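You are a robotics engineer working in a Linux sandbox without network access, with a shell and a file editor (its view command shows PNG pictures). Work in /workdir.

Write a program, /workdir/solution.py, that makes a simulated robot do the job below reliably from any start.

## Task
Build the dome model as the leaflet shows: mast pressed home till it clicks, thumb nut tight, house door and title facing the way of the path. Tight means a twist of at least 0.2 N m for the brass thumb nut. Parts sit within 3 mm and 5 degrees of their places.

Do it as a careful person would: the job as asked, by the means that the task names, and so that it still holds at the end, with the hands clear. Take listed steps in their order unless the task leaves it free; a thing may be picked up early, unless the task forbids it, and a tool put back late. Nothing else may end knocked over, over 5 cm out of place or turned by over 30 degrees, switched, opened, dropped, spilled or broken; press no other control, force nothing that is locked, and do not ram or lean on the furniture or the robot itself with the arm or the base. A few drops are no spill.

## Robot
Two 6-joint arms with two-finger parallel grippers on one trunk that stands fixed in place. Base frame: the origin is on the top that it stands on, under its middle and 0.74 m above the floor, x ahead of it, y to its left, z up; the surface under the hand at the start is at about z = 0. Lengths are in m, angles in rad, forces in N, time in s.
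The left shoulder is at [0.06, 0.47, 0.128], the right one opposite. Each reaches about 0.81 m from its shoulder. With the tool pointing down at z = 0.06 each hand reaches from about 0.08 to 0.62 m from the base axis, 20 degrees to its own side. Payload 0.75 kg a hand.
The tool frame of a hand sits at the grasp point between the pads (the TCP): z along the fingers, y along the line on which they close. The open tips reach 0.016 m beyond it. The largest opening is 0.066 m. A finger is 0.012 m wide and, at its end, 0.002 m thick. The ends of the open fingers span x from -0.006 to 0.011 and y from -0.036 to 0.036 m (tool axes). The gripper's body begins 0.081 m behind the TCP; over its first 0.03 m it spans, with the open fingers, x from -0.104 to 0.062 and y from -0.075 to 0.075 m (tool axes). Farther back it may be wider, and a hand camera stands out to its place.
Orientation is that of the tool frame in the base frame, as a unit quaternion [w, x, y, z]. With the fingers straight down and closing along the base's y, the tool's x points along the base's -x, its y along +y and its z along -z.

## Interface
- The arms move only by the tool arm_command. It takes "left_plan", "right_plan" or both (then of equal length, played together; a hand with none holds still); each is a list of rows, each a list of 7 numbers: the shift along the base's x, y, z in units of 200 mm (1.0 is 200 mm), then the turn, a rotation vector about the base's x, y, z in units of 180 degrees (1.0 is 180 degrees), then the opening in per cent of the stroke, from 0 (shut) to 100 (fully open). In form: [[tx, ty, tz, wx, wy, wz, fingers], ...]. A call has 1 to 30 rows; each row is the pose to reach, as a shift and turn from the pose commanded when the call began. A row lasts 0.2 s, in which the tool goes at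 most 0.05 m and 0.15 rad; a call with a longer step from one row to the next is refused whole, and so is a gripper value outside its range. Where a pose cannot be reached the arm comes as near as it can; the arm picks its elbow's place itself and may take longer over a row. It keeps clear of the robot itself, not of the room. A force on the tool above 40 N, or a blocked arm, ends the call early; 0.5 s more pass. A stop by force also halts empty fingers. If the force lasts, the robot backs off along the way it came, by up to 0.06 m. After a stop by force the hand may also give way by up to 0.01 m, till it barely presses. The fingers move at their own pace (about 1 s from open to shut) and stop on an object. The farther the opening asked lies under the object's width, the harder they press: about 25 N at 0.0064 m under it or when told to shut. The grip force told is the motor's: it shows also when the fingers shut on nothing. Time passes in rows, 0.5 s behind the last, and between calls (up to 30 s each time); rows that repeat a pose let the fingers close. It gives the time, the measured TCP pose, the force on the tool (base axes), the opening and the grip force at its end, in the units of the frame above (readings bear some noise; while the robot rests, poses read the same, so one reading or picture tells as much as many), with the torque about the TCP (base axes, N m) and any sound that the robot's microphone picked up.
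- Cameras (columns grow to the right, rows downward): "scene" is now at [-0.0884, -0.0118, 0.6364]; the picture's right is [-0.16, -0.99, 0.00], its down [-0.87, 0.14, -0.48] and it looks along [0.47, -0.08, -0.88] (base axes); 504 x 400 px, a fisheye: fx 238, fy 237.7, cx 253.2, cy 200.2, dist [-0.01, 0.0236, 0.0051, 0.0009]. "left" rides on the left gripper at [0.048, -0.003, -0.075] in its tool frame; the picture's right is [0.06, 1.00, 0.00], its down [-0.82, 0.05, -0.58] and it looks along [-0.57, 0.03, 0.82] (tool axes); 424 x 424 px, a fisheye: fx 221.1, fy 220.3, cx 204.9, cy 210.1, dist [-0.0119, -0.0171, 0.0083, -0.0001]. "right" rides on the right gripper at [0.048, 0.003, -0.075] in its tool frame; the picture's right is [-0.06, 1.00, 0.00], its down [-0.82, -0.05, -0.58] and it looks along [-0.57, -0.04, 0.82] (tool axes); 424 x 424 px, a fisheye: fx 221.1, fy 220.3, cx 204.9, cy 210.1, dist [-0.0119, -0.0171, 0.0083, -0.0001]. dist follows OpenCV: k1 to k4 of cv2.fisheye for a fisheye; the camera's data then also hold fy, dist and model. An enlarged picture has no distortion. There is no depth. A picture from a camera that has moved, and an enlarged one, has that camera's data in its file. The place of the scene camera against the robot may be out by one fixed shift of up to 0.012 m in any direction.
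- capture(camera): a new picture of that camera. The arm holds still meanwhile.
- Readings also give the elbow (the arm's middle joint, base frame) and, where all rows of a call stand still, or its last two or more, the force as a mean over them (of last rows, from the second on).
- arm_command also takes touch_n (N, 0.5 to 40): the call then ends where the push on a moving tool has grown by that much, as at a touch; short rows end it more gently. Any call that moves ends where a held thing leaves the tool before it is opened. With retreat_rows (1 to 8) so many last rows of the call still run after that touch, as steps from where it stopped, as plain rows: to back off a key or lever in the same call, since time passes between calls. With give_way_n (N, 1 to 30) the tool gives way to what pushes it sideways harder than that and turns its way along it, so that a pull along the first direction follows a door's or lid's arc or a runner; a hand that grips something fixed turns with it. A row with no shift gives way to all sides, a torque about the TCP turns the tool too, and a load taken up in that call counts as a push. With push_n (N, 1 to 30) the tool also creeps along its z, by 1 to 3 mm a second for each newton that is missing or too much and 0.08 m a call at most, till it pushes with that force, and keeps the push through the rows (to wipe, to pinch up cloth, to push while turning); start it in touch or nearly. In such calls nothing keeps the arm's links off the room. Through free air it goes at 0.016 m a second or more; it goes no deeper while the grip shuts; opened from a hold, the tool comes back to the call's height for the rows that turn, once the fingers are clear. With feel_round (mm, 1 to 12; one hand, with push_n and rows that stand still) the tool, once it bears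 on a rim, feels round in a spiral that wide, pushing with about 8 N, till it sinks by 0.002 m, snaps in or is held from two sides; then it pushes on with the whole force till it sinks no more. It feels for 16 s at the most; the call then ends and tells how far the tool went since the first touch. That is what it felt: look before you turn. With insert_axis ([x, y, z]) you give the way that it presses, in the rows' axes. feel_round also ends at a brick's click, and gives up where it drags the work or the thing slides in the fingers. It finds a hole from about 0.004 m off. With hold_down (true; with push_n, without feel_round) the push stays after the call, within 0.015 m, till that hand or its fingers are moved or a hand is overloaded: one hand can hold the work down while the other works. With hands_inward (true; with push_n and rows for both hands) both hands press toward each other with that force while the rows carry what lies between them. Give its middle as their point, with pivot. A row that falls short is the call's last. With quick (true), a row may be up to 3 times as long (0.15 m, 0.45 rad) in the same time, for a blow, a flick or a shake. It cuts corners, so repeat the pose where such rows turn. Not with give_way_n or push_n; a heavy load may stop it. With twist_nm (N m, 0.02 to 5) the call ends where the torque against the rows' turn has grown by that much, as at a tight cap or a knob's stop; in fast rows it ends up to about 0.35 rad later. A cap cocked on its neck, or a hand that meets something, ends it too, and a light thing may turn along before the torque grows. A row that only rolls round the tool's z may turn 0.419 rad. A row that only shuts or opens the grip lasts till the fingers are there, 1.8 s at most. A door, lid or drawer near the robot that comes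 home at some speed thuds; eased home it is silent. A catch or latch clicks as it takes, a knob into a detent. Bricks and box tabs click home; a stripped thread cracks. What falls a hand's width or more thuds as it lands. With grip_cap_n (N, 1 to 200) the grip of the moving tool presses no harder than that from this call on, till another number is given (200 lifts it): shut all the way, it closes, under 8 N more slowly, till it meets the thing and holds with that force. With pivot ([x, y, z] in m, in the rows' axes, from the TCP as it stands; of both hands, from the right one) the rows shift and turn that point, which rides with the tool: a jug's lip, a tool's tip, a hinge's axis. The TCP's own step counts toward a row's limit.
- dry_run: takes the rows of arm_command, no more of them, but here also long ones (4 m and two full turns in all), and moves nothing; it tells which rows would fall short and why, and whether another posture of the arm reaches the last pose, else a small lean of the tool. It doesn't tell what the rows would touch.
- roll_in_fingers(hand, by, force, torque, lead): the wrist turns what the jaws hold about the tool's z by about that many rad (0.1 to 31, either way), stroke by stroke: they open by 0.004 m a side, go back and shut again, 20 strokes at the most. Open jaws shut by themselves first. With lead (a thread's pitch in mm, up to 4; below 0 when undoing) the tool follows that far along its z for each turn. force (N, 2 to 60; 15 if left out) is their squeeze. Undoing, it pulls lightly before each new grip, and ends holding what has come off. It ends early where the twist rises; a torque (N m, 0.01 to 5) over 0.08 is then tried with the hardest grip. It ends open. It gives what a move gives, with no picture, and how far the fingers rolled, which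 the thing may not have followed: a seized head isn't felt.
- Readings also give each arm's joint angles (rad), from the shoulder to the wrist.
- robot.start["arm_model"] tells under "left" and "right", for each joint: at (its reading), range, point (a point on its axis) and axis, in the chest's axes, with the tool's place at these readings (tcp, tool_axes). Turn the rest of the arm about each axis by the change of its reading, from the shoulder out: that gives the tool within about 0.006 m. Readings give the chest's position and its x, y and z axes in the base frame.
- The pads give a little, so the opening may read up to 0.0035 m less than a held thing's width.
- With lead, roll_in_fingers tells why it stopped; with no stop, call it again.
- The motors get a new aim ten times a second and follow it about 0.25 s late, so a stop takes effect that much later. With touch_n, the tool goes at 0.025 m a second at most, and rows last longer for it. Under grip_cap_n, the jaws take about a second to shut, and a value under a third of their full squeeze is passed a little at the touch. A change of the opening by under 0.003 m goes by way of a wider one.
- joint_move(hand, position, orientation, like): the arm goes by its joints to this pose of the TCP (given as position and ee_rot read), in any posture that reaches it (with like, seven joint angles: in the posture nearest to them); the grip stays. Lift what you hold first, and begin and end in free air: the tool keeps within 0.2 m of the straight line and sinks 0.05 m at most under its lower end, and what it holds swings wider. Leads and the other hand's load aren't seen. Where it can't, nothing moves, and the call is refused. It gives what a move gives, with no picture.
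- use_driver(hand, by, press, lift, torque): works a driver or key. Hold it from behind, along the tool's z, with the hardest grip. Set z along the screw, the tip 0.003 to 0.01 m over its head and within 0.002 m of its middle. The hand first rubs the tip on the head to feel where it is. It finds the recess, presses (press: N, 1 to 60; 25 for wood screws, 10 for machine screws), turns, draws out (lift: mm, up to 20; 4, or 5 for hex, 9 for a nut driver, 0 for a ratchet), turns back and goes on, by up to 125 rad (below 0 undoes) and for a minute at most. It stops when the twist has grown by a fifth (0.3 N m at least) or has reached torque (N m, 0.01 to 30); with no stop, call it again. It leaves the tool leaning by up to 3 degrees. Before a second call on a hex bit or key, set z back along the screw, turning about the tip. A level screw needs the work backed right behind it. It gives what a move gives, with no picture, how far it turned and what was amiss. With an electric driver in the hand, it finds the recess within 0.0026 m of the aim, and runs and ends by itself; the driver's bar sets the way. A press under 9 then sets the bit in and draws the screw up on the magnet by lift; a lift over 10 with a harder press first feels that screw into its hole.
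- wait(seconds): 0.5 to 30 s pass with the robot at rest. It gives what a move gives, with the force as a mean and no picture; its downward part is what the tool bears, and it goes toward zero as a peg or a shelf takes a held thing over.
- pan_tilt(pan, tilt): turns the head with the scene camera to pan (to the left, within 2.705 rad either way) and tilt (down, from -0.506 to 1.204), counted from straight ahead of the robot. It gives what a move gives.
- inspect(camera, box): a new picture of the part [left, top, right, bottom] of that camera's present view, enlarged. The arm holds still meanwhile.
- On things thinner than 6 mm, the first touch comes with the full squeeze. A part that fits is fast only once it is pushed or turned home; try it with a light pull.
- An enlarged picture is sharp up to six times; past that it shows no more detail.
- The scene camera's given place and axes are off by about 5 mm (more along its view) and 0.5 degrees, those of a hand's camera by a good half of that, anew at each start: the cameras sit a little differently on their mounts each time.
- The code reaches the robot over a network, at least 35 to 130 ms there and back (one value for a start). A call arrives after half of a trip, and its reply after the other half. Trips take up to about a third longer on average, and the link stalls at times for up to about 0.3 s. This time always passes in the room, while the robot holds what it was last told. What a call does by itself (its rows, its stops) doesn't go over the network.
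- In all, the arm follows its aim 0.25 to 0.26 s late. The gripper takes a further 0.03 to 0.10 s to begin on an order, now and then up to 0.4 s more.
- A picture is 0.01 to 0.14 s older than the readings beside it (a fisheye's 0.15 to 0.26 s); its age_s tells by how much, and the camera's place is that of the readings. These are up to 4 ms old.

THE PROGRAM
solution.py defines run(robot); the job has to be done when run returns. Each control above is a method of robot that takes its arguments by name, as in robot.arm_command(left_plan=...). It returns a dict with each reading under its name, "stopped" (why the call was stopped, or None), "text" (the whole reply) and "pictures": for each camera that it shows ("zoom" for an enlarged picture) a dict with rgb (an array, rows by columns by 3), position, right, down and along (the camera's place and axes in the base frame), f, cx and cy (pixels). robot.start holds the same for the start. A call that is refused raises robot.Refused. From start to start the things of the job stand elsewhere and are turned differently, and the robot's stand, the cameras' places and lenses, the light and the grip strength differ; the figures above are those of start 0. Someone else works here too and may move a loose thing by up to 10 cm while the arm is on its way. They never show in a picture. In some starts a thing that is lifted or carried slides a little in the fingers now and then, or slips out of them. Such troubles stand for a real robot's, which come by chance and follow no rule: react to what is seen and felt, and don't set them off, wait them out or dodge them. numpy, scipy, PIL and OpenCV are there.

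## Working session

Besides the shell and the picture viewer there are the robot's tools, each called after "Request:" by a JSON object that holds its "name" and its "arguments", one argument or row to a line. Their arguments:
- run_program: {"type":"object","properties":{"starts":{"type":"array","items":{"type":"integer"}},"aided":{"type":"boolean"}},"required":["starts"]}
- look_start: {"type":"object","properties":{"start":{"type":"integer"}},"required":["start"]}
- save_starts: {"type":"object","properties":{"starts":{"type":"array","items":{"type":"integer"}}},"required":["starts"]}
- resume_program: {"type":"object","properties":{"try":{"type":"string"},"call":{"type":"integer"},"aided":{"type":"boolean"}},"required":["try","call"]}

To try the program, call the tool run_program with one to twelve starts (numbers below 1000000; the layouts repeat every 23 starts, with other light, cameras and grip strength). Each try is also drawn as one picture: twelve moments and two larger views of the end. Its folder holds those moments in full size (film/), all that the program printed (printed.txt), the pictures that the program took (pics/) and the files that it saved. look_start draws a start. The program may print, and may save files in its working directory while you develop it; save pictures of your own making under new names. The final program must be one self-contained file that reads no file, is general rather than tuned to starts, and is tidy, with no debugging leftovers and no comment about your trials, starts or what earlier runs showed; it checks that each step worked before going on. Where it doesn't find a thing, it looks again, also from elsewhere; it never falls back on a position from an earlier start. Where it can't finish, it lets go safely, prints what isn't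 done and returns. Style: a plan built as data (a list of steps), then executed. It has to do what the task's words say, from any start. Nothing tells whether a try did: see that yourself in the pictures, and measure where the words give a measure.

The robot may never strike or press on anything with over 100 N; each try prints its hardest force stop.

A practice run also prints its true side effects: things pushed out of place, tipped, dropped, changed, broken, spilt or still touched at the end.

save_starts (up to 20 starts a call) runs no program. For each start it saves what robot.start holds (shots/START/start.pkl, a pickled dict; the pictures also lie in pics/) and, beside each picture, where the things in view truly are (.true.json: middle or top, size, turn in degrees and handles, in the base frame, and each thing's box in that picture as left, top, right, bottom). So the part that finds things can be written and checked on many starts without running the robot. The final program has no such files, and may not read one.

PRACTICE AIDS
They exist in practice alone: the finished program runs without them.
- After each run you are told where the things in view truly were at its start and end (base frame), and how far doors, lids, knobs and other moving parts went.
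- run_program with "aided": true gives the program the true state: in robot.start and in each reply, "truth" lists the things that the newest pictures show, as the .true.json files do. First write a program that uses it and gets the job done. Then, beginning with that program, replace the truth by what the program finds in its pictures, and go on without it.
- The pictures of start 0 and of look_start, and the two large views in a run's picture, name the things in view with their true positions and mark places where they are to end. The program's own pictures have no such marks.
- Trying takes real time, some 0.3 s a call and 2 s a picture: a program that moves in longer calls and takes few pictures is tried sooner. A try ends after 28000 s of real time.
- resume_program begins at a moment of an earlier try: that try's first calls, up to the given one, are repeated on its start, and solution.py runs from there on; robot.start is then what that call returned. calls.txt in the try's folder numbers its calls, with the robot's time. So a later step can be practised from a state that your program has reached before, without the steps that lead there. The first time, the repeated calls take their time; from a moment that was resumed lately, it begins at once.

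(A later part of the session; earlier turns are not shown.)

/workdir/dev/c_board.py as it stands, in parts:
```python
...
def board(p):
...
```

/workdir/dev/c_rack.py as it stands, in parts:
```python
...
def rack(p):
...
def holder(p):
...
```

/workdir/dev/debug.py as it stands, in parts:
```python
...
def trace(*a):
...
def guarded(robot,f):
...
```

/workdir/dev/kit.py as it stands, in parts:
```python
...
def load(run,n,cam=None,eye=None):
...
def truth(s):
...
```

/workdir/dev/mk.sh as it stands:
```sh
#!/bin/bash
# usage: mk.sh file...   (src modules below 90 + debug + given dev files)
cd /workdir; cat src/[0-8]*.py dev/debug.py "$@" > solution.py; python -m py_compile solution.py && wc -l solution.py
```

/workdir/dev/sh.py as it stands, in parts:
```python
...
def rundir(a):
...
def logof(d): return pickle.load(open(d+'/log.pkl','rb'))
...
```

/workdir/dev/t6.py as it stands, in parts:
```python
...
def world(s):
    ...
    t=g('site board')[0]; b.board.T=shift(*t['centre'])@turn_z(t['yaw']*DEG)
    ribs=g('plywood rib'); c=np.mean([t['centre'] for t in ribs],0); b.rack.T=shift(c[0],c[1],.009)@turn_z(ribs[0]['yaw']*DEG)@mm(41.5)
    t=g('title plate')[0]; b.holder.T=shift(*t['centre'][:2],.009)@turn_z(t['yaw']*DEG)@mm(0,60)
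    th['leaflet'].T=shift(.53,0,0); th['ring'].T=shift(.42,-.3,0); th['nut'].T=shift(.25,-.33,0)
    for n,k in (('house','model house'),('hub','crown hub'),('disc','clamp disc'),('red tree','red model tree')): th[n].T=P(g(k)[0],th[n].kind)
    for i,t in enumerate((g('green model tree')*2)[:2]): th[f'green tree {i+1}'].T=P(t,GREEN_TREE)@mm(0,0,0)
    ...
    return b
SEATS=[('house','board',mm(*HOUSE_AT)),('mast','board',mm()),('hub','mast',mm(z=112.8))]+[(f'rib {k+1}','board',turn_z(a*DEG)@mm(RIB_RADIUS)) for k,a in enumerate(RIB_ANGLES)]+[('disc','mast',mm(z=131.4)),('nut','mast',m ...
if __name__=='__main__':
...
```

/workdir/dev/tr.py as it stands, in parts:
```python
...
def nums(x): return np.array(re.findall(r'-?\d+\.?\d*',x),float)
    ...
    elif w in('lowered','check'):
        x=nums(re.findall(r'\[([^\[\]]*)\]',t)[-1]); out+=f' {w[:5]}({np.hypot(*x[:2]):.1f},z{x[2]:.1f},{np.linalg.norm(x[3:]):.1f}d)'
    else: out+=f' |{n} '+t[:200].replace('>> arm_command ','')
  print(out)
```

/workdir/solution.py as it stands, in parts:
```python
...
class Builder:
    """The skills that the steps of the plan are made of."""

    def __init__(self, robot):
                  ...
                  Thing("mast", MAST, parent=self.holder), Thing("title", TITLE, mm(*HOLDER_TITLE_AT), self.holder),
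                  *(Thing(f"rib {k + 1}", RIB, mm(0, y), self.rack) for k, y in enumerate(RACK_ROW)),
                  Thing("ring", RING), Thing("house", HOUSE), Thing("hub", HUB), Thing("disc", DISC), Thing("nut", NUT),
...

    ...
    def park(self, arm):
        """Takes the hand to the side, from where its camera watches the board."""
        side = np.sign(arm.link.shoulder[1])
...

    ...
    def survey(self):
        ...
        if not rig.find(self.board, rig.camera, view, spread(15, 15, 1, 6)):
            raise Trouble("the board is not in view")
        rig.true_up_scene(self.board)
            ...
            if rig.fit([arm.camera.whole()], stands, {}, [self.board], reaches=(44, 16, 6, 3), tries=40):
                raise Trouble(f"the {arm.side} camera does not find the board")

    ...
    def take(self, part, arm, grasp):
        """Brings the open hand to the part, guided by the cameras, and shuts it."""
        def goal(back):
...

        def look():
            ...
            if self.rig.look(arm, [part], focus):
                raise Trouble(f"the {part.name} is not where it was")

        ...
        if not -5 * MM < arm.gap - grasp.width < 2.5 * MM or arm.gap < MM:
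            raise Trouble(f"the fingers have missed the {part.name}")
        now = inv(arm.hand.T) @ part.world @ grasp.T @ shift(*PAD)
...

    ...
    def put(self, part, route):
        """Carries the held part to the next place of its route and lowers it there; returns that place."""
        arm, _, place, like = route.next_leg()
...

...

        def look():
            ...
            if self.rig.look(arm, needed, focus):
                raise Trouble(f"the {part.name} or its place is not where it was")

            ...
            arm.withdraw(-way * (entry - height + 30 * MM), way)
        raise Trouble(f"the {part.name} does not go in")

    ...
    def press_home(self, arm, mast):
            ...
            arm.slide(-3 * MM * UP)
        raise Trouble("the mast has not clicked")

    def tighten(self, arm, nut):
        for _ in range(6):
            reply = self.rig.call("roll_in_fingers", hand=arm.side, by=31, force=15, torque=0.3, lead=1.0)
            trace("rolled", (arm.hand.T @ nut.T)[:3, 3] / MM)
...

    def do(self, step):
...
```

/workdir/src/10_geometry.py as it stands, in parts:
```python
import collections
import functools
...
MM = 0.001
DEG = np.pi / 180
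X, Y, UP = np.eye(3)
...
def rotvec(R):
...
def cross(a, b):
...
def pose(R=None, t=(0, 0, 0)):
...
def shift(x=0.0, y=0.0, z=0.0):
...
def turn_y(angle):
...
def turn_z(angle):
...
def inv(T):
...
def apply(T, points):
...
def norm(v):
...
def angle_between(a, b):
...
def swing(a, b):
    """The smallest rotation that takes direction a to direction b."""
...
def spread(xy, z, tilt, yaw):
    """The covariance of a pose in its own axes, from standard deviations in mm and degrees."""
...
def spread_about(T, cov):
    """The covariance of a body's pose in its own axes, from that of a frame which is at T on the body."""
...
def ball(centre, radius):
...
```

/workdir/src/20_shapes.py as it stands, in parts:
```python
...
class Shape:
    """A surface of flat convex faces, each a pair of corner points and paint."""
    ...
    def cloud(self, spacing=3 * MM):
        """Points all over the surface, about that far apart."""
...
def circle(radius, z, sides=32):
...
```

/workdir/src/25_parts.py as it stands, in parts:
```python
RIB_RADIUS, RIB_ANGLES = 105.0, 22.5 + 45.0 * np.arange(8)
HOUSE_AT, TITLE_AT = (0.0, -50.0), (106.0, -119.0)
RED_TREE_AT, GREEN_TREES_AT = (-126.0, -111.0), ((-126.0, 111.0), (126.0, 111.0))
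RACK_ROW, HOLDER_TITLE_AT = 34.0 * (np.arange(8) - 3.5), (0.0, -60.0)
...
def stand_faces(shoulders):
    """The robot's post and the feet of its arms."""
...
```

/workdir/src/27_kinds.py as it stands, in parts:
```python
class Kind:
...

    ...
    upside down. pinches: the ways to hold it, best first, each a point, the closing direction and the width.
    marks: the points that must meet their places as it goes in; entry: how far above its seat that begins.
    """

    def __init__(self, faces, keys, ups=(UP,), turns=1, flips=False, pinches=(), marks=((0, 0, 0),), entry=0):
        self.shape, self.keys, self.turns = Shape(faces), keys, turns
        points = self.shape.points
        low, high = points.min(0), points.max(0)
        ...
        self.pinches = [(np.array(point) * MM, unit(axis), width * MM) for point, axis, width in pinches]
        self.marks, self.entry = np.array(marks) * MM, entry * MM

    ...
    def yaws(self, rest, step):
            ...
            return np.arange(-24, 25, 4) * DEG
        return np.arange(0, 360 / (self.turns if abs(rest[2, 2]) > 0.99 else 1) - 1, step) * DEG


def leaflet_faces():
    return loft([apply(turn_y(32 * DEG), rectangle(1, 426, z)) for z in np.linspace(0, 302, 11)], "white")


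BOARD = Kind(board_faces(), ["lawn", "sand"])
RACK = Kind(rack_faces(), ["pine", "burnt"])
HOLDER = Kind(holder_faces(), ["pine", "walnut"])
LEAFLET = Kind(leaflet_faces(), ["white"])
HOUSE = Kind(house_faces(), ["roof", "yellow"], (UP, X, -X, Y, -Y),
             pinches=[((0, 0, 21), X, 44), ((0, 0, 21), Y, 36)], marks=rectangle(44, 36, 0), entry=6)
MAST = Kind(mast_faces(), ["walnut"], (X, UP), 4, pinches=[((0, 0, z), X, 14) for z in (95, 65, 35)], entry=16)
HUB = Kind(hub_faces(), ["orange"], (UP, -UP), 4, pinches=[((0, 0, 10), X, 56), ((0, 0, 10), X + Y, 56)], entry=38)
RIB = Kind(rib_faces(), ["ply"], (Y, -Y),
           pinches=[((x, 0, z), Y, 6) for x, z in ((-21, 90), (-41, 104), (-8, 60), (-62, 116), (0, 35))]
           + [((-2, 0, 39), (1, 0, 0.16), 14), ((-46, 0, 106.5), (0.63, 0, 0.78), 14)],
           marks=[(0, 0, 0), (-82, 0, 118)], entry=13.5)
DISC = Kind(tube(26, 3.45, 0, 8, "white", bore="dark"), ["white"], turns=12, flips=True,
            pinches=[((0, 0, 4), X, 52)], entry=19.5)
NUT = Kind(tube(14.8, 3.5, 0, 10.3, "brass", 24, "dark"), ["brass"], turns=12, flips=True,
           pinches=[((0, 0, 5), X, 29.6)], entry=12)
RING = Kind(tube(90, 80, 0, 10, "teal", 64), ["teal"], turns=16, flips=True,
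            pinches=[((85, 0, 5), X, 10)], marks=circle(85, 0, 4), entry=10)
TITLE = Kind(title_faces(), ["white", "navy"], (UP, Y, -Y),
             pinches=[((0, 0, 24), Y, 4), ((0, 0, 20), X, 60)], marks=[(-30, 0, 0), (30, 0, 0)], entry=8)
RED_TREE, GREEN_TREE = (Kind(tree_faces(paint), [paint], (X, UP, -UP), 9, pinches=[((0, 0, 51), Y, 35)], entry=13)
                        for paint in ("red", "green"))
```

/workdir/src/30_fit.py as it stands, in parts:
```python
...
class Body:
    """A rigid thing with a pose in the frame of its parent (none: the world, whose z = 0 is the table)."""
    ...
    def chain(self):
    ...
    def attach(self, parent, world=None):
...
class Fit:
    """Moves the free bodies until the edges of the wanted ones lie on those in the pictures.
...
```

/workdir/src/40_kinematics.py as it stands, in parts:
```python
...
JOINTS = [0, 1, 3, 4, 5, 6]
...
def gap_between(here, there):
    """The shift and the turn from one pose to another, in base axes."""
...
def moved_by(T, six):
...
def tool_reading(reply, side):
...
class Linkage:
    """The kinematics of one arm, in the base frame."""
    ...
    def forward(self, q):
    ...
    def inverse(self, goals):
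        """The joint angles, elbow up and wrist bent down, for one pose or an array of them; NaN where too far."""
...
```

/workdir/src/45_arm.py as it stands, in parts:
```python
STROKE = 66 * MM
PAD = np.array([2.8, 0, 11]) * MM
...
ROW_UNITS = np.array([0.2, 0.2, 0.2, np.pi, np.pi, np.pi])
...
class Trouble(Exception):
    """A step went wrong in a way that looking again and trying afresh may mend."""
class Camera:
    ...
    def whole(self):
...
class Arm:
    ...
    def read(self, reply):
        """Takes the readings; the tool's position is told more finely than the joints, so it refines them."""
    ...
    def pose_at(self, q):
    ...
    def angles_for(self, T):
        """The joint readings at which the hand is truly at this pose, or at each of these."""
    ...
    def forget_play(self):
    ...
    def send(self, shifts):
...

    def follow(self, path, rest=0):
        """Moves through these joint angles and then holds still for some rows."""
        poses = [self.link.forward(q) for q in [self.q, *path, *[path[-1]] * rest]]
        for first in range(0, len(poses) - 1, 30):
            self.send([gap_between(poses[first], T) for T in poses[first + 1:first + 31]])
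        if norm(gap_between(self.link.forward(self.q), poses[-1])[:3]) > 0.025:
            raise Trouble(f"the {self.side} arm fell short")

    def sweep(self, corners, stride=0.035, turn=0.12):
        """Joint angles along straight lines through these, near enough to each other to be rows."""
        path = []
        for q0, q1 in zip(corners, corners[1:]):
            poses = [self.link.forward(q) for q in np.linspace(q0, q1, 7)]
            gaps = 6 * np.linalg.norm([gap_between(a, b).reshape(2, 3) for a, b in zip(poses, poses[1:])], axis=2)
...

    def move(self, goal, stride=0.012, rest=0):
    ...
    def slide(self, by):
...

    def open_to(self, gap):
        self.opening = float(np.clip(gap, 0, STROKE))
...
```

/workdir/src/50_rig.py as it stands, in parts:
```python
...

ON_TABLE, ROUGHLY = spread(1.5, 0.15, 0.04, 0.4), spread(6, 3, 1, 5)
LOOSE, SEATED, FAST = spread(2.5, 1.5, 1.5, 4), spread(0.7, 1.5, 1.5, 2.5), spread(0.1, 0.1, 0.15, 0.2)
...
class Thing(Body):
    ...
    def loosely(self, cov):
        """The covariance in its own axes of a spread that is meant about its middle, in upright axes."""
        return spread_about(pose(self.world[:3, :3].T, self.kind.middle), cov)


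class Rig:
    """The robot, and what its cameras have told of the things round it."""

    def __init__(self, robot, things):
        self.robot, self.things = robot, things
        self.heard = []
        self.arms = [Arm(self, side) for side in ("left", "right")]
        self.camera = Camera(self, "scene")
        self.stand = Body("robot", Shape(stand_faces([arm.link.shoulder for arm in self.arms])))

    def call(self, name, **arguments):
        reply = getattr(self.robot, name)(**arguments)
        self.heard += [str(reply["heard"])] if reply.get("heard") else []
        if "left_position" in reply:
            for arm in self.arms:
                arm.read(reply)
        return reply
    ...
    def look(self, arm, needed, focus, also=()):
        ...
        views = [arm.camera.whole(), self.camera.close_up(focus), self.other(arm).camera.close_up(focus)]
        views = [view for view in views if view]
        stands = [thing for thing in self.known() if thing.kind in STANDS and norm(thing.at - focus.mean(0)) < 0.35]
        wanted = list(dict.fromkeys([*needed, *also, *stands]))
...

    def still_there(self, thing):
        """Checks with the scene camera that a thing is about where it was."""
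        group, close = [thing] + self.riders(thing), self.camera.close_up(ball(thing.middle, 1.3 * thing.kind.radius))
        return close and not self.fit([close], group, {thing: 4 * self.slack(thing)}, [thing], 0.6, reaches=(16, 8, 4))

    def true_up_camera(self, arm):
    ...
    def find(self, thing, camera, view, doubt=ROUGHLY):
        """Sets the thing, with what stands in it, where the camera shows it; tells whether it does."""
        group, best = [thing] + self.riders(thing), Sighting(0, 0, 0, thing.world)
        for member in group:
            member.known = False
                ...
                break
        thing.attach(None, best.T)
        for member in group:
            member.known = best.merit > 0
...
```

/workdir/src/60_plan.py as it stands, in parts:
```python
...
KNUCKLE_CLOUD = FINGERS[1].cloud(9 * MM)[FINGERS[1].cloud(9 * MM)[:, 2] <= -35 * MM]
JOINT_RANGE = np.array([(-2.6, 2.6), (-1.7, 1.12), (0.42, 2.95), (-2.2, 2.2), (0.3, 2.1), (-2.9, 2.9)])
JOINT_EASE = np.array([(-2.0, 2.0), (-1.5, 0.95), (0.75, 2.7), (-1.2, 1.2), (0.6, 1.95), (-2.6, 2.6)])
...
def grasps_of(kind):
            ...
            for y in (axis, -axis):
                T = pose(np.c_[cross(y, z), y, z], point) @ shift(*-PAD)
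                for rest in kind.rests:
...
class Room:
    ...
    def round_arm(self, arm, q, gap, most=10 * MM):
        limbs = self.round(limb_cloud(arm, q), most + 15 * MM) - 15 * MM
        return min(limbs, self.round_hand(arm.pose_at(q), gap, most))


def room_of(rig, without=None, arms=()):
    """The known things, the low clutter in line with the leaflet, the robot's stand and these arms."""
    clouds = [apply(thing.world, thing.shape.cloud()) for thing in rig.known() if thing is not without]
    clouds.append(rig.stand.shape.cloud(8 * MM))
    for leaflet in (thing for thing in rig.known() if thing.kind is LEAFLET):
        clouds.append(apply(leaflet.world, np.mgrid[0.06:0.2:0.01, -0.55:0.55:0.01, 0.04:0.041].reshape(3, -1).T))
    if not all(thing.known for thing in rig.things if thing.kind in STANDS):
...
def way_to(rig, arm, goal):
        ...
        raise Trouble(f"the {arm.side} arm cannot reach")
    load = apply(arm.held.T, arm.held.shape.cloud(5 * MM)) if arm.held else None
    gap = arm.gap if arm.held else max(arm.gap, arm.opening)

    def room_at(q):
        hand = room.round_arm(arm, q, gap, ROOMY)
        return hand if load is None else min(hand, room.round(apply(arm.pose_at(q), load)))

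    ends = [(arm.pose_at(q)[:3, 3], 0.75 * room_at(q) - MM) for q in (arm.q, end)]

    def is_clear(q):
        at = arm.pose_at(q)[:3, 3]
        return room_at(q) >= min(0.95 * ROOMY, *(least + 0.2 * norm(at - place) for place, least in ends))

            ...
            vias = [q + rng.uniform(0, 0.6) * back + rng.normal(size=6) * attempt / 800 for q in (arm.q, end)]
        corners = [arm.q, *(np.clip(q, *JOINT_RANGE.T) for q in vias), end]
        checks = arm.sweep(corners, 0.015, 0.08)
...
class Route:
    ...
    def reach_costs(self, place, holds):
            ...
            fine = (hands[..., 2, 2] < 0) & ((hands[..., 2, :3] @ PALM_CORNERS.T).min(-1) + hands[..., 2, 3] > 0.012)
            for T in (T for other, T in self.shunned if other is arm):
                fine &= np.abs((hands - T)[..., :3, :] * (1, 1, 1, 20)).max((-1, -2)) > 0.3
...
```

```bash
cd /workdir/dev && python tr.py 19:0 500 515 -v; cat > an12.py <<'E'
from sh import *
d=rundir(sys.argv[1]); side=sys.argv[2]; a,b_=int(sys.argv[3]),int(sys.argv[4])
st=pickle.load(open(d+'/start.pkl','rb')); link=Linkage(st['arm_model'][side],np.array(st['chest position'])); C=tool_reading(st,side)
np.set_printoptions(precision=2)
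for n,name,k,r in logof(d)[0]:
    if name!='arm_command' or side+'_plan' not in k: continue
    qs=link.inverse(np.array([moved_by(C,np.array(x[:6])*ROW_UNITS) for x in k[side+'_plan']]))
    C=moved_by(C,np.array(k[side+'_plan'][-1][:6])*ROW_UNITS); q=np.array(r[side+'_joint angles'])[JOINTS]
    if a<=n<=b_:
        print(n,len(qs),r['time'],r['stopped']); print(qs[::4]); print('->',qs[-1],'\n  ',q)
E
python an12.py 19:0 right 509 512
```

```text
== 019_start0
500 line 4.5 [-6.2 1.9 0.8] [0.8 -0.2 0.7] 
501 line -1.0 [-0.3 0.9 -0. ] [0.9 -0.3 0.8] 
502 creep 16.7 [-0. 0.1 -0. ] 0.7 [4.1, 7.6, 1.0]
503 creep 13.6 [-0.1 -0.4 0. ] 0.5 [3.4, 6.8, 0.6]
504 creep 9.8 [0.4 0.5 -0.1] 0.0 [3.9, 8.2, 0.9]
505 creep 8.1 [0.1 0.2 -0. ] 1.3 [2.6, 6.2, 1.2]
506 creep 4.8 [0.5 -0. -0.1] 0.8 [3.8, 7.4, 0.7]
507 creep 1.4 [0.1 -0. -0. ] 0.1 [4.7, 8.3, 0.9]
508 creep 0.2 [0.4 0.2 -0.1] 0.4 [3.0, 7.7, 1.4]
509 shut rib 5 5.3 [-0.8 0. 0.2 -0.9 0.2 -1. ]
510 plan rib 5 0.16 [(0, 'r', 412, 11), (1, 'r', 412, 11)]
511 >> arm_command right hand out of reach, approached as far as the arm can: row 23 (row 23: joint 5 at its end (1 is at the shoulder); short by 0.006 m and 0.052 rad)
512 TROUBLE the right arm fell short
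512 Traceback (most recent call last):
512 File "solution.py", line 1699, in f
512 try: b.do(step); break
512 ~~~~^^^^^^
512 File "solution.py", line 1634, in do
512 arm, place = self.rig.holder_of(part), self.put(part, route)
512 ~~~~~~~~^^^^^^^^^^^^^
512 File "solution.py", line 1585, in put
512 self.travel(arm, goal(max(route.rise(place), entry + 0.025)))
512 ~~~~~~~~~~~^^^^^^^^^^^^^^^^^^^^^^^^^^^^^^^^^^^^^^^^^^^^^^^^^^
512 File "solution.py", line 1474, in travel
512 arm.follow(path, rest=2)
512 ~~~~~~~~~~^^^^^^^^^^^^^^
512 File "solution.py", line 951, in follow
512 raise Trouble(f"the {self.side} arm fell short")
512 <run_path>.Trouble: the right arm fell short
512 
512 During handling of the above exception, another exception occurred:
512 
512 Traceback (most recent call last):
512 File "solution.py", line 1690, in guarded
512 try: f(b)
512 ~^^^
512 File "solution.py", line 1700, in f
512 except Trouble as t: trace('TROUBLE',t); print(step.part,t); b.recover()
512 ~~~~~~~~~^^
512 File "solution.py", line 1523, in recover
512 arm.move(shift(z=0.05) @ arm.hand.T)
512 ~~~~~~~~^^^^^^^^^^^^^^^^^^^^^^^^^^^^
512 File "solution.py", line 968, in move
512 raise Trouble(f"the {self.side} arm cannot reach along a straight line")
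512 <run_path>.Trouble: the right arm cannot reach along a straight line
512 real 627 cpu 74

509 3 568.5 None
[[ 1.17  0.48  1.2   0.03  1.62  0.72]]
-> [ 1.17  0.48  1.2   0.03  1.62  0.72] 
   [ 1.16  0.48  1.2   0.04  1.62  0.71]
510 11 571.3 None
[[ 1.17  0.48  1.18  0.03  1.63  0.72]
 [ 1.17  0.48  1.15  0.03  1.67  0.72]
 [ 1.17  0.48  1.07  0.03  1.74  0.72]]
-> [ 1.17  0.48  1.02  0.03  1.79  0.72] 
   [ 1.16  0.48  1.04  0.04  1.79  0.72]
511 30 578.2 None
[[ 1.18  0.43  0.99  0.04  1.82  0.71]
 [ 1.19  0.3   0.92  0.06  1.88  0.42]
 [ 1.16  0.26  0.87  0.04  1.92 -0.07]
 [ 1.13  0.22  0.82  0.02  1.96 -0.57]
 [ 1.11  0.19  0.75 -0.01  2.01 -1.07]
 [ 1.08  0.16  0.68 -0.04  2.07 -1.57]
 [ 1.06  0.13  0.61 -0.08  2.12 -2.07]
 [ 1.05  0.16  0.56 -0.13  2.12 -2.45]]
-> [ 1.06  0.22  0.57 -0.13  2.08 -2.46] 
   [ 1.08  0.23  0.52 -0.05  2.19 -1.76]
512 11 581.0 None
[[ 1.06  0.27  0.57 -0.13  2.03 -2.46]
 [ 1.09  0.49  0.6  -0.15  1.86 -2.49]
 [ 1.11  0.7   0.63 -0.16  1.68 -2.52]]
-> [ 1.11  0.7   0.63 -0.16  1.68 -2.52] 
   [ 1.12  0.65  0.71 -0.1   1.73 -1.84]
```

```bash
cd /workdir/dev && cat > t10.py <<'E'
from kit import *
for s in range(23):
    T=truth(s); o=f'{s}:'
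    for t in T:
        if 'tree' in t['name']: o+=f" {t['name'][0]}({t['centre'][0]:.2f},{t['centre'][1]:.2f},{t['centre'][2]*1000:.0f}) t{t['tilt']:.0f}"
        if 'board' in t['name']: o+=f" B({t['centre'][0]:.2f},{t['centre'][1]:.2f}) y{t['yaw']:.0f}"
    print(o)
print(sorted({t['name'] for s in range(23) for t in truth(s)}))
E
python t10.py; cat ../runs/019_start11/printed.txt | head -60 | cut -c1-400
```

```text
0: B(0.28,-0.02) y-173 g(0.23,0.43,38) t0 g(0.06,0.24,38) t0 r(0.49,0.43,38) t0
1: B(0.23,-0.11) y-177 g(0.51,0.38,38) t0 g(0.40,0.45,38) t0 r(0.49,0.45,38) t0
2: B(0.28,-0.04) y176 g(0.08,0.08,38) t0 g(0.27,0.43,38) t0 r(0.51,0.20,38) t0
3: B(0.23,0.01) y-95 g(0.41,0.45,38) t0 g(0.55,0.35,38) t0 r(0.36,0.36,47) t0
4: B(0.33,0.06) y9 g(0.52,0.45,38) t0 g(0.53,0.29,38) t0 r(0.34,0.55,38) t0
5: B(0.32,0.02) y-1 g(0.55,0.33,38) t0 g(0.15,0.28,38) t0 r(0.41,0.45,38) t0
6: B(0.35,0.02) y-84 g(0.16,0.38,38) t0 g(0.25,0.47,38) t0 r(0.33,0.52,38) t0
7: B(0.27,0.00) y-90 g(0.04,0.08,38) t0 g(0.31,0.49,38) t0 r(0.56,0.41,38) t0
8: B(0.23,0.06) y-96 g(0.32,0.30,47) t166 g(0.39,0.52,38) t0 r(0.36,0.46,47) t0
9: B(0.27,0.01) y-178 g(0.20,0.41,17) t90 g(0.22,0.49,38) t0 r(0.48,0.46,38) t0
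10: B(0.25,0.03) y169 g(0.41,0.47,38) t0 g(0.17,0.38,38) t0 r(0.50,0.37,47) t0
11: B(0.32,-0.08) y176 g(0.21,0.34,38) t0 g(0.30,0.42,38) t0 r(0.53,0.40,38) t0
12: B(0.31,-0.05) y-98 g(0.18,0.40,38) t0 g(0.47,0.41,38) t0 r(0.40,0.37,47) t0
13: B(0.30,-0.06) y-90 g(0.16,0.15,38) t0 g(0.15,0.31,38) t0 r(0.49,0.41,38) t0
14: B(0.26,0.01) y-169 g(0.32,0.46,38) t0 g(0.39,0.39,47) t0 r(0.56,0.44,38) t0
15: B(0.24,0.01) y-93 g(0.44,0.37,47) t0 g(0.45,0.04,38) t0 r(0.24,0.52,38) t0
16: B(0.33,0.01) y-87 g(0.20,0.19,17) t90 r(0.30,0.49,38) t0
17: B(0.26,0.02) y-3 g(0.34,0.48,38) t0 g(0.56,0.31,38) t0 r(0.46,0.16,38) t0
18: B(0.30,-0.00) y-90 g(0.54,0.30,38) t0 g(0.44,0.46,38) t0 r(0.54,0.44,38) t0
19: B(0.35,0.04) y-180 g(0.32,0.50,38) t0 g(0.52,0.46,38) t0 r(0.47,0.36,47) t0
20: B(0.34,-0.05) y-88 g(0.38,0.42,38) t0 g(0.17,0.23,38) t0 r(0.21,0.35,38) t0
21: B(0.22,-0.03) y-90 g(0.23,0.42,38) t0 g(0.07,0.22,38) t0 r(0.50,0.33,38) t0
22: B(0.24,-0.04) y-93 g(0.43,0.25,38) t0 g(0.40,0.53,29) t90 r(0.25,0.43,38) t0
['clamp disc', 'crown hub', 'green model tree', 'model house', 'plywood rib', 'red model tree', 'site board', 'teal hoop', 'title plate']
rib 3 the right arm fell short
nut no grasp takes the nut to its place
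nut no grasp takes the nut to its place
nut no grasp takes the nut to its place
```

```bash
cd /workdir && python - <<'E'
import re
def sub(f,a,b,n=1):
    s=open(f).read(); assert s.count(a)>=1,(f,a); open(f,'w').write(s.replace(a,b) if n==0 else s.replace(a,b,n))
sub('src/27_kinds.py','''    marks: the points that must meet their places as it goes in; entry: how far above its seat that begins.
    """

    def __init__(self, faces, keys, ups=(UP,), turns=1, flips=False, pinches=(), marks=((0, 0, 0),), entry=0):
        self.shape, self.keys, self.turns = Shape(faces), keys, turns
''','''    marks: the points that must meet their places as it goes in, to within play; entry: how far above its seat that
    begins; drive: how much of that is left to be pressed or screwed.
    """

    def __init__(self, faces, keys, ups=(UP,), turns=1, flips=False, pinches=(), marks=((0, 0, 0),), play=0.7,
                 entry=0, drive=0):
        self.shape, self.keys, self.turns = Shape(faces), keys, turns
''')
sub('src/27_kinds.py','self.marks, self.entry = np.array(marks) * MM, entry * MM','self.marks, self.play, self.entry, self.drive = np.array(marks) * MM, play * MM, entry * MM, drive * MM')
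sub('src/27_kinds.py','''        return np.arange(0, 360 / (self.turns if abs(rest[2, 2]) > 0.99 else 1) - 1, step) * DEG
''','''        return np.arange(0, 360 / (self.turns if abs(rest[2, 2]) > 0.99 else 1) - 1, step) * DEG

    def misfit(self, T):
        """The shift of its middle and the turn, likenesses apart, that it shows at this pose against the origin."""
        tilts = [angle_between((T @ like)[:3, 2], UP) for like in self.likes]
        turns = [norm(rotvec(T @ like)) for like in self.likes]
        return apply(T, self.middle) - self.middle, min(tilts if self.turns > 8 else turns)
''')
sub('src/27_kinds.py','entry=16)','entry=16, drive=3.5)')
sub('src/27_kinds.py','pinches=[((0, 0, 5), X, 29.6)], entry=12)','pinches=[((0, 0, 8), X, 29.6)], entry=12, drive=11)')
sub('src/27_kinds.py','marks=circle(85, 0, 4), entry=10)','marks=circle(85, 0, 4), play=1.5, entry=10)')
sub('src/45_arm.py',s:=open('src/45_arm.py').read().split('    def follow(')[1].split('    def sweep(')[0],'''self, path, rest=0):
        """Moves through these joint angles, then rests for some rows; each leg makes up for what the last missed."""
        poses = [self.link.forward(q) for q in [self.q, *path]]
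        cuts = sorted({0, len(path), *range(len(path) - 3, 3, -10)})
        for first, last in zip(cuts, cuts[1:]):
            leg = poses[max(first, 1):last + 1] + poses[-1:] * rest * (last == len(path))
            self.send([gap_between(self.link.forward(self.q), T) for T in leg])
            miss = gap_between(self.link.forward(self.q), poses[last])
            trace("   leg", miss / U)
            if norm(miss[:3]) > 0.045 or norm(miss[3:]) > 0.14:
                raise Trouble(f"the {self.side} arm fell short")

''')
sub('src/45_arm.py','''    def open_to(self, gap):''','''    def has_lost_hold(self):
        return self.gap < max(MM, self.grasp.width - 5 * MM)

    def open_to(self, gap):''')
sub('src/60_plan.py','(0.3, 2.1), (-2.9, 2.9)])','(0.3, 2.07), (-2.9, 2.9)])')
sub('src/60_plan.py','T = pose(np.c_[cross(y, z), y, z], point) @ shift(*-PAD)','T = pose(np.c_[cross(y, z), y, z], point) @ shift(*-PAD * (kind is not NUT, 1, 1))')
sub('src/60_plan.py','''            for T in (T for other''','''            if self.part.kind is NUT and place.base:
                fine &= hands[..., 2, 2] < -0.995
            for T in (T for other''')
sub('src/60_plan.py','''    load = apply(arm.held.T, arm.held.shape.cloud(5 * MM)) if arm.held else None
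    gap = arm.gap if arm.held else max(arm.gap, arm.opening)

    def room_at(q):
        hand = room.round_arm(arm, q, gap, ROOMY)
        return hand if load is None else min(hand, room.round(apply(arm.pose_at(q), load)))

    ends = [(arm.pose_at(q)[:3, 3], 0.75 * room_at(q) - MM) for q in (arm.q, end)]
''','''    ends = [(arm.pose_at(q)[:3, 3], 0.75 * room.round_load(arm, q) - MM) for q in (arm.q, end)]
    low, high = np.minimum.reduce([arm.q, end, JOINT_EASE[:, 0]]), np.maximum.reduce([arm.q, end, JOINT_EASE[:, 1]])
''')
sub('src/60_plan.py','return room_at(q) >= min','return room.round_load(arm, q) >= min')
sub('src/60_plan.py','np.clip(q, *JOINT_RANGE.T) for q in vias','np.clip(q, low, high) for q in vias')
sub('src/60_plan.py','''        return min(limbs, self.round_hand(arm.pose_at(q), gap, most))
''','''        return min(limbs, self.round_hand(arm.pose_at(q), gap, most))

    def round_load(self, arm, q):
        """The room round the arm at these joint angles and round what it holds."""
        if not arm.held:
            return self.round_arm(arm, q, max(arm.gap, arm.opening), ROOMY)
        load = apply(arm.pose_at(q) @ arm.held.T, arm.held.shape.cloud(5 * MM))
        return min(self.round_arm(arm, q, arm.gap, ROOMY), self.round(load))
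''')
# rig
sub('src/50_rig.py','spread(6, 3, 1, 5)','spread(6, 1.2, 1, 5)')
sub('src/50_rig.py','''        return spread_about(pose(self.world[:3, :3].T, self.kind.middle), cov)
''','''        return spread_about(pose(self.world[:3, :3].T, self.kind.middle), cov)

    def settle(self):
        """Lays a loose thing level where it is nearly so, and keeps it out of the table."""
        for up in (self.T[:3, :3] @ rest[2, :3] for rest in self.kind.rests):
            if angle_between(up, UP) < 5 * DEG:
                self.T = pose(swing(up, UP) @ self.T[:3, :3], self.middle) @ shift(*-self.kind.middle)
        self.T = shift(z=max(0, -apply(self.T, self.shape.points)[:, 2].min())) @ self.T
''')
sub('src/50_rig.py','''        reply = getattr(self.robot, name)(**arguments)
''','''        try:
            reply = getattr(self.robot, name)(**arguments)
        except self.robot.Refused as refusal:
            raise Trouble(f"{name} was refused: {refusal}") from refusal
''')
sub('src/50_rig.py','''        views = [view for view in views if view]
''','''        self.views = views = [view for view in views if view]
''')
sub('src/50_rig.py','''        self.heard = []
''','''        self.heard, self.views = [], []
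''')
sub('src/50_rig.py','''    def still_there(''','''    def tell_front(self, thing):
        """Turns the thing round if the newest views bear out its front better on the other side."""
        def merit(T):
            thing.T = T
            return (Fit(self.views, [thing], {thing: FAST}, self.scene(), reaches=(3,), tries=1).hit - 0.5).sum()

        seen, turned = thing.T, thing.T @ turn_z(np.pi)
        merits = merit(seen), merit(turned)
        trace("front", np.array(merits))
        thing.T = turned if merits[1] > merits[0] + 10 else seen

    def still_there(''')
sub('src/50_rig.py','''        return close and not self.fit([close], group, {thing: 4 * self.slack(thing)}, [thing], 0.6, reaches=(16, 8, 4))
''','''        slack = self.slack(thing) if thing.parent else thing.loosely(4 * ON_TABLE if thing.kind in STANDS else ROUGHLY)
        return close and not self.fit([close], group, {thing: slack}, [thing], 0.6, reaches=(16, 8, 4))
''')
sub('src/50_rig.py','''        group, best = [thing] + self.riders(thing), Sighting(0, 0, 0, thing.world)
''','''        group, parent, best = [thing] + self.riders(thing), thing.parent, Sighting(0, 0, 0, thing.world)
''')
sub('src/50_rig.py','''        thing.attach(None, best.T)
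''','''        thing.attach(None if best.merit else parent, best.T)
''')
E
cat > src/70_work.py <<'E'


# ---------------------------------------------------------------- the work

NEAR_ENOUGH, STRAIGHT_ENOUGH, NUT_TORQUE, TRIES = 3 * MM, 5 * DEG, 0.35, 7

# For the left hand: position, heading and lean of the poses from which its camera looks; the first is its rest.
LOOKOUTS = [((0.33, 0.4, 0.28), -95, 35), ((0.42, 0.3, 0.27), -30, 10), ((0.22, 0.28, 0.27), -120, 10),
            ((0.4, 0.05, 0.3), -60, 5), ((0.25, 0.08, 0.3), -140, 10)]


def mm(x=0.0, y=0.0, z=0.0):
    return shift(x * MM, y * MM, z * MM)


def lookout(arm, index):
    (x, y, z), facing, lean = LOOKOUTS[index]
    side = np.sign(arm.link.shoulder[1])
    return shift(x, side * y, z) @ turn_z(side * facing * DEG) @ turn_y((180 - lean) * DEG)


class Builder:
    """The skills that the steps of the plan are made of."""

    def __init__(self, robot):
        self.board, rack, holder = Thing("board", BOARD), Thing("rack", RACK), Thing("holder", HOLDER)
        things = [self.board, Thing("leaflet", LEAFLET), rack, holder,
                  Thing("mast", MAST, parent=holder), Thing("title", TITLE, mm(*HOLDER_TITLE_AT), holder),
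                  *(Thing(f"rib {k + 1}", RIB, mm(0, y), rack) for k, y in enumerate(RACK_ROW)),
                  Thing("ring", RING), Thing("house", HOUSE), Thing("hub", HUB), Thing("disc", DISC), Thing("nut", NUT),
                  Thing("red tree", RED_TREE), Thing("green tree 1", GREEN_TREE), Thing("green tree 2", GREEN_TREE)]
        self.things, self.rig = {thing.name: thing for thing in things}, Rig(robot, things)
        self.surveyed, self.tried, self.came_from = False, [], {}

    # moving through free air

    def travel(self, arm, goal):
        path = way_to(self.rig, arm, goal)
        arm.forget_play()
        arm.follow(path, rest=2)

    def park(self, arm):
        """Takes the hand to the side, from where its camera watches the board."""
        if norm(gap_between(arm.hand.T, lookout(arm, 0))[:3]) > 0.06:
            arm.opening = 0.0 if arm.held else STROKE
            self.travel(arm, lookout(arm, 0))

    def back_off(self, arm):
        """Gets a hand clear of the work after some trouble."""
        if arm.held and arm.has_lost_hold():
            arm.held.attach(None)
            arm.held.known, arm.held = False, None
        if room_of(self.rig, arm.held).round_load(arm, arm.q) < 0.7 * ROOMY:
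            if arm.held:
                arm.withdraw(0.045 * UP, -UP)
            else:
                arm.open_to(max(arm.opening, arm.gap + 14 * MM))
                arm.withdraw(-0.045 * arm.hand.T[:3, 2], -UP)

    # finding things

    def survey(self):
        """Finds everything with the scene camera, and sets all three cameras right against the board."""
        rig = self.rig
        for arm in rig.arms:
            self.park(arm)
        view = rig.camera.whole()
        if not rig.find(self.board, rig.camera, view, spread(15, 15, 1, 6)):
            raise Trouble("the board is not in view")
        rig.true_up_scene(self.board)
        for thing in rig.things[1:]:
            if thing.parent is None:
                rig.find(thing, rig.camera, view)
        stands = [thing for thing in rig.known() if thing.kind in STANDS]
        for arm in rig.arms:
            if rig.fit([arm.camera.whole()], stands, {}, [self.board], reaches=(44, 16, 6, 3), tries=40):
                raise Trouble(f"the {arm.side} camera does not find the board")
        self.surveyed = True

    def look_round(self, part):
        """With the arms out of the way, finds again what is no longer where it was; the part is checked as well."""
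        rig = self.rig
        for arm in rig.arms:
            self.park(arm)
        things = [thing for thing in rig.things if thing.parent is None or thing is part]
        things = [thing for thing in things if not (thing.fast or rig.holder_of(thing))]
        view = rig.camera.whole()
        for stands in (True, False):
            lost = [thing for thing in things if (thing.kind in STANDS) == stands and not (thing.known and rig.still_there(thing))]
            for thing in lost:
                thing.known = False
            for thing in lost:
                if not rig.find(thing, rig.camera, view):
                    thing.known = bool(thing.parent) and thing.parent.known

    def hunt(self, thing):
        """Looks for a thing that the scene camera does not show, with the hands' cameras, from several places."""
        rig = self.rig
        for index, arm in itertools.product(range(len(LOOKOUTS)), rig.arms):
            if index and (arm.held or strain(arm, lookout(arm, index)) == np.inf):
                continue
            self.park(rig.other(arm))
            self.travel(arm, lookout(arm, index))
            view, stands = arm.camera.whole(), [stand for stand in rig.known() if stand.kind in STANDS]
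            rig.fit([view], stands, {}, [], reaches=(24, 10, 4))
            if rig.find(thing, arm.camera, view):
                return
        raise Trouble(f"the {thing.name} is nowhere to be seen")

    # picking up

    def take(self, part, arm, grasp):
        """Brings the open hand to the part, guided by the cameras, and shuts it."""
        def goal(back):
            return part.world @ grasp.T @ shift(z=-back)

        def look():
            focus = np.vstack([ball(apply(goal(0), PAD), 0.045), ball(part.middle, min(part.kind.radius, 0.05))])
            if self.rig.look(arm, [part], focus):
                raise Trouble(f"the {part.name} is not where it was")

        self.tried.append((arm, goal(0)))
        arm.opening = spare_for(grasp.width)
        self.travel(arm, goal(STAND_OFF))
        look()
        arm.move(goal(0.034), rest=2)
        look()
        arm.line_up(goal(0.02), [PAD], goal(0)[:3, 2], 1.2 * MM, 2 * DEG)
        arm.creep(goal(0), [PAD], goal(0)[:3, 2])
        arm.open_to(0)
        arm.grasp = grasp
        trace("shut", part.name, round(arm.gap / MM, 1), gap_between(goal(0), arm.hand.T) / U)
        if arm.has_lost_hold() or arm.gap > grasp.width + 2.5 * MM:
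            raise Trouble(f"the fingers have missed the {part.name}")
        now = inv(arm.hand.T) @ part.world @ grasp.T @ shift(*PAD)
        centred = pose(swing(now[:3, 1], Y) @ now[:3, :3], now[:3, 3] * (1, 0, 1))
        self.came_from[part], arm.held = Place(part.parent, part.T), part
        part.parent, part.T = arm.hand, centred @ inv(grasp.T @ shift(*PAD))
        self.tried.pop()

    def pick_up(self, part, route):
        arm, grasp, *_ = route.next_leg()
        rise = route.rise(route.places[0])
        self.park(self.rig.other(arm))
        self.take(part, arm, grasp)
        arm.withdraw(rise * UP, arm.hand.T[:3, 2])

    # putting in

    def put(self, part, route):
        """Carries the held part to the next place of its route and lowers it there; returns that place."""
        arm, _, place, like = route.next_leg()
        kind, way = part.kind, -place.base.world[:3, 2] if place.base else -UP
        entry, needed = (kind.entry, [part, place.base]) if place.base else (0, [part])

        def goal(up):
            return shift(*-way * up) @ world_of(place) @ like @ inv(part.T)

        def look():
            focus = np.vstack([ball(point, 0.03) for point in (*apply(world_of(place), kind.marks), part.middle)])
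            if arm.has_lost_hold() or self.rig.look(arm, needed, focus):
                raise Trouble(f"the {part.name} or its place is not where it was")

        self.tried.append((arm, goal(0)))
        self.park(self.rig.other(arm))
        self.travel(arm, goal(max(route.rise(place), entry + 0.025)))
        look()
        for attempt in range(3):
            arm.move(goal(entry + 16 * MM), rest=2)
            look()
            marks = apply(inv(goal(0)) @ world_of(place), kind.marks)
            arm.line_up(goal(entry + 6 * MM), marks, way, kind.play if place.base else 3 * MM)
            self.rig.heard.clear()
            height = arm.creep(goal(0), marks, way, 4 * MM)
            look()
            off, turn = kind.misfit(inv(world_of(place)) @ part.world)
            trace("lowered", part.name, round(height / MM, 1), np.r_[off / MM, turn / DEG])
            if not place.base or off[2] < kind.drive + 2.5 * MM and norm(off[:2]) < 4 * MM:
                self.tried.pop()
                return place
            arm.withdraw(-way * (entry - height + 20 * MM), way)
        raise Trouble(f"the {part.name} does not go in")

    def let_go(self, arm, place):
        part = arm.held
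        arm.slide(3 * MM * UP)
        part.attach(place.base, world_of(place) if part.fast else None)
        arm.held = None
        arm.open_to(min(spare_for(arm.grasp.width), arm.gap + 14 * MM))
        arm.withdraw(-STAND_OFF * arm.hand.T[:3, 2], -UP)

    def press_home(self, arm, place):
        mast = arm.held
        for _ in range(12):
            if any(word in sound for sound in self.rig.heard for word in ("snap", "click")):
                mast.fast = True
                return self.let_go(arm, place)
            arm.slide(-3 * MM * UP)
        raise Trouble("the mast has not clicked")

    def screw_down(self, arm, place):
        nut = arm.held
        for _ in range(6):
            reply = self.rig.call("roll_in_fingers", hand=arm.side, by=31, force=15, torque=NUT_TORQUE, lead=1.0)
            trace("rolled", (inv(world_of(place)) @ arm.hand.T @ nut.T)[:3, 3] / MM, reply["stopped"])
            if reply["stopped"]:
                break
        nut.attach(place.base)
        arm.held, arm.opening = None, spare_for(arm.grasp.width)
        arm.withdraw(-STAND_OFF * arm.hand.T[:3, 2], -UP)

    def check(self, part, place, arm):
        """Looks at the part that the hand has just left; returns whether it sits at the place."""
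        if self.rig.look(arm, [part], ball(part.middle, part.kind.radius + 0.015), [place.base] * bool(place.base)):
            raise Trouble(f"the {part.name} has not stayed where it was put")
        if part.kind in (HOUSE, TITLE):
            self.rig.tell_front(part)
        off, turn = part.kind.misfit(inv(world_of(place)) @ part.world)
        trace("check", part.name, np.r_[off / MM, turn / DEG])
        return norm(off) < NEAR_ENOUGH and turn < STRAIGHT_ENOUGH

    # whole steps

    def places_for(self, step):
        """The step's free seats, the one that is farthest for the nearer arm first."""
        part, base = self.things[step.part], self.things[step.base]
        taken = [thing.at for thing in self.rig.riders(base) if thing.kind is part.kind and thing is not part]
        free = [Place(base, T) for T in step.seats if all(norm((base.world @ T)[:3, 3] - at) > 0.02 for at in taken)]
        shoulder = min((arm.link.shoulder for arm in self.rig.arms), key=lambda point: norm(point - part.at))
        return sorted(free, key=lambda place: -norm(world_of(place)[:3, 3] - shoulder))

    def fit_part(self, step, shunned):
        """Takes the step's part to its seat, by way of other places where one grasp will not do."""
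        part = self.things[step.part]
        for thing in (self.things[step.base], part):
            if not thing.known:
                self.hunt(thing.chain()[-1])
        seat, *sockets = self.places_for(step)
        for _ in range(5):
            if part.parent is None:
                part.settle()
            route = Route(self.rig, part, seat, sockets, shunned)
            if not self.rig.holder_of(part):
                self.pick_up(part, route)
            arm, place = self.rig.holder_of(part), self.put(part, route)
            (step.finish if place is seat else Builder.let_go)(self, arm, place)
            if self.check(part, place, arm) and place is seat:
                return
        raise Trouble(f"the {part.name} does not sit in its place")

    def carry_out(self, step):
        """Does one step, looking afresh after each trouble; returns the last trouble if the step stays undone."""
        self.tried.clear()
        for attempt in range(TRIES):
            try:
                for arm in self.rig.arms * bool(attempt):
                    self.back_off(arm)
                if not self.surveyed:
                    self.survey()
                elif attempt:
                    self.look_round(self.things[step.part])
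                return self.fit_part(step, self.tried[1:] if attempt < TRIES - 2 else [])
            except Trouble as trouble:
                trace("TROUBLE", trouble)
                reason = trouble
        return reason

    def clear_hands(self):
        """Puts back whatever is still held and takes both hands away from the work."""
        for arm in self.rig.arms:
            with contextlib.suppress(Trouble):
                self.back_off(arm)
                if arm.held:
                    self.let_go(arm, self.put(arm.held, Route(self.rig, arm.held, self.came_from[arm.held])))
            with contextlib.suppress(Trouble):
                self.park(arm)
E
cat > src/80_steps.py <<'E'


# ---------------------------------------------------------------- the plan, in the leaflet's order

Step = collections.namedtuple("Step", "part base seats finish", defaults=[Builder.let_go])

PLAN = [
    Step("house", "board", [mm(*HOUSE_AT)]),
    Step("mast", "board", [mm()], Builder.press_home),
    Step("hub", "mast", [mm(z=112.8)]),
    *(Step(f"rib {k + 1}", "board", [turn_z(angle * DEG) @ mm(RIB_RADIUS) for angle in RIB_ANGLES]) for k in range(8)),
    Step("disc", "mast", [mm(z=131.4)]),
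    Step("nut", "mast", [mm(z=139.4)], Builder.screw_down),
    Step("ring", "board", [mm(z=100.4)]),
    Step("title", "board", [mm(*TITLE_AT)]),
    Step("red tree", "board", [mm(*RED_TREE_AT)]),
    *(Step(f"green tree {k}", "board", [mm(*place) for place in GREEN_TREES_AT]) for k in (1, 2)),
]


def build(builder):
    for done, step in enumerate(PLAN):
        trouble = builder.carry_out(step)
        if trouble:
            print(f"Stopped: {trouble}. Not done: {', '.join(step.part for step in PLAN[done:])}.")
            break
    else:
        print("The dome model is built.")
    builder.clear_hands()
E
cat > dev/e6.py <<'E'

def run(robot):
    guarded(robot,build)
E
sed -i 's/^import collections$/import collections\nimport contextlib/' src/10_geometry.py
python - <<'E'
s=open('/workdir/src/50_rig.py').read()
s=s.replace('''        self.stand = Body("robot", Shape(stand_faces([arm.link.shoulder for arm in self.arms])))
''','''        self.stand = Body("robot", Shape(stand_faces([arm.link.shoulder for arm in self.arms])))
        for arm in self.arms:
            self.true_up_camera(arm)
''')
open('/workdir/src/50_rig.py','w').write(s)
s=open('/workdir/dev/tr.py').read()
s=s.replace("out+=f' {w[:5]}({np.hypot(*x[:2]):.1f},z{x[2]:.1f},{np.linalg.norm(x[3:]):.1f}d)'","out+=f' {w[:5]}({np.hypot(*x[:2]):.1f},z{x[2]:.1f},{np.linalg.norm(x[3:]):.1f}d)'\n    elif w=='leg':\n        x=nums(t); out+=f' G{np.linalg.norm(x[:3]):.0f}'*int(np.linalg.norm(x[:3])>20)")
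open('/workdir/dev/tr.py','w').write(s)
s=open('/workdir/dev/t6.py').read()
s=s.replace('b.rack.T',"th['rack'].T").replace('b.holder.T',"th['holder'].T")
open('/workdir/dev/t6.py','w').write(s)
E
grep -n "b\.rack\|b\.holder\|true_up_camera" dev/t7.py dev/t8.py; dev/mk.sh dev/e6.py; cd dev; python t6.py 0 11 7 22; python - <<'E'
from t6 import *
b=world(0)
for i in range(len(LOOKOUTS)): print([ (strain(a,lookout(a,i)).round(2), a.angles_for(lookout(a,i)).round(2)) for a in b.rig.arms][0])
E
```

```text
dev/t7.py:31:            n=len(log); ok=rig.find(th,rig.camera,v); x=b.things['title'] if th is b.holder else b.things['rib 4'] if th is b.rack else th
dev/t7.py:37:        rig.true_up_camera(a); rig.fit([h],stands,{},[b.board],reaches=(44,16,6,3),tries=40); out+=f' {log[-1]}'
1831 solution.py
0: title:2.3l10l10@14 l10l10 green tree 1:5.8l45l45@34 r30r60
11: rib 3:3.9r30r30 rib 4:2.5l10l10@4 r10r10 rib 5:2.6r60r60 green tree 1:4.9l45l45@43 r45r45
7: nut:4.9r0r0@3 l0l0 title:2.6l20l20@47 r20r20 green tree 2:6.4l45l45@34 r15r75
22: title:3.2l10l10@49 r30r30 green tree 2:3.7l20l0@41 r45r45
(np.float64(0.06), array([-0.16, -0.25,  1.79,  0.6 ,  1.74, -1.75]))
(np.float64(0.0), array([ 0.43,  0.02,  1.41,  0.02,  1.53, -0.09]))
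(np.float64(0.04), array([ 0.73, -0.39,  1.83,  0.17,  1.66, -1.34]))
(np.float64(inf), array([ 0.89,   nan,   nan,   nan,   nan,   nan]))
(np.float64(0.04), array([ 1.04,  0.29,  0.94,  0.18,  1.87, -1.35]))
```

```bash
cd /workdir && sed -i 's/((0.4, 0.05, 0.3), -60, 5)/((0.38, 0.1, 0.28), -45, 22)/' src/70_work.py && dev/mk.sh dev/e6.py && cd dev && python - <<'E'
from t6 import *
b=world(0)
print([ [strain(a,lookout(a,i)).round(2) for a in b.rig.arms] for i in range(5)])
E
```

```text
1831 solution.py
[[np.float64(0.06), np.float64(0.06)], [np.float64(0.0), np.float64(0.0)], [np.float64(0.04), np.float64(0.04)], [np.float64(0.0), np.float64(0.0)], [np.float64(0.04), np.float64(0.04)]]
```

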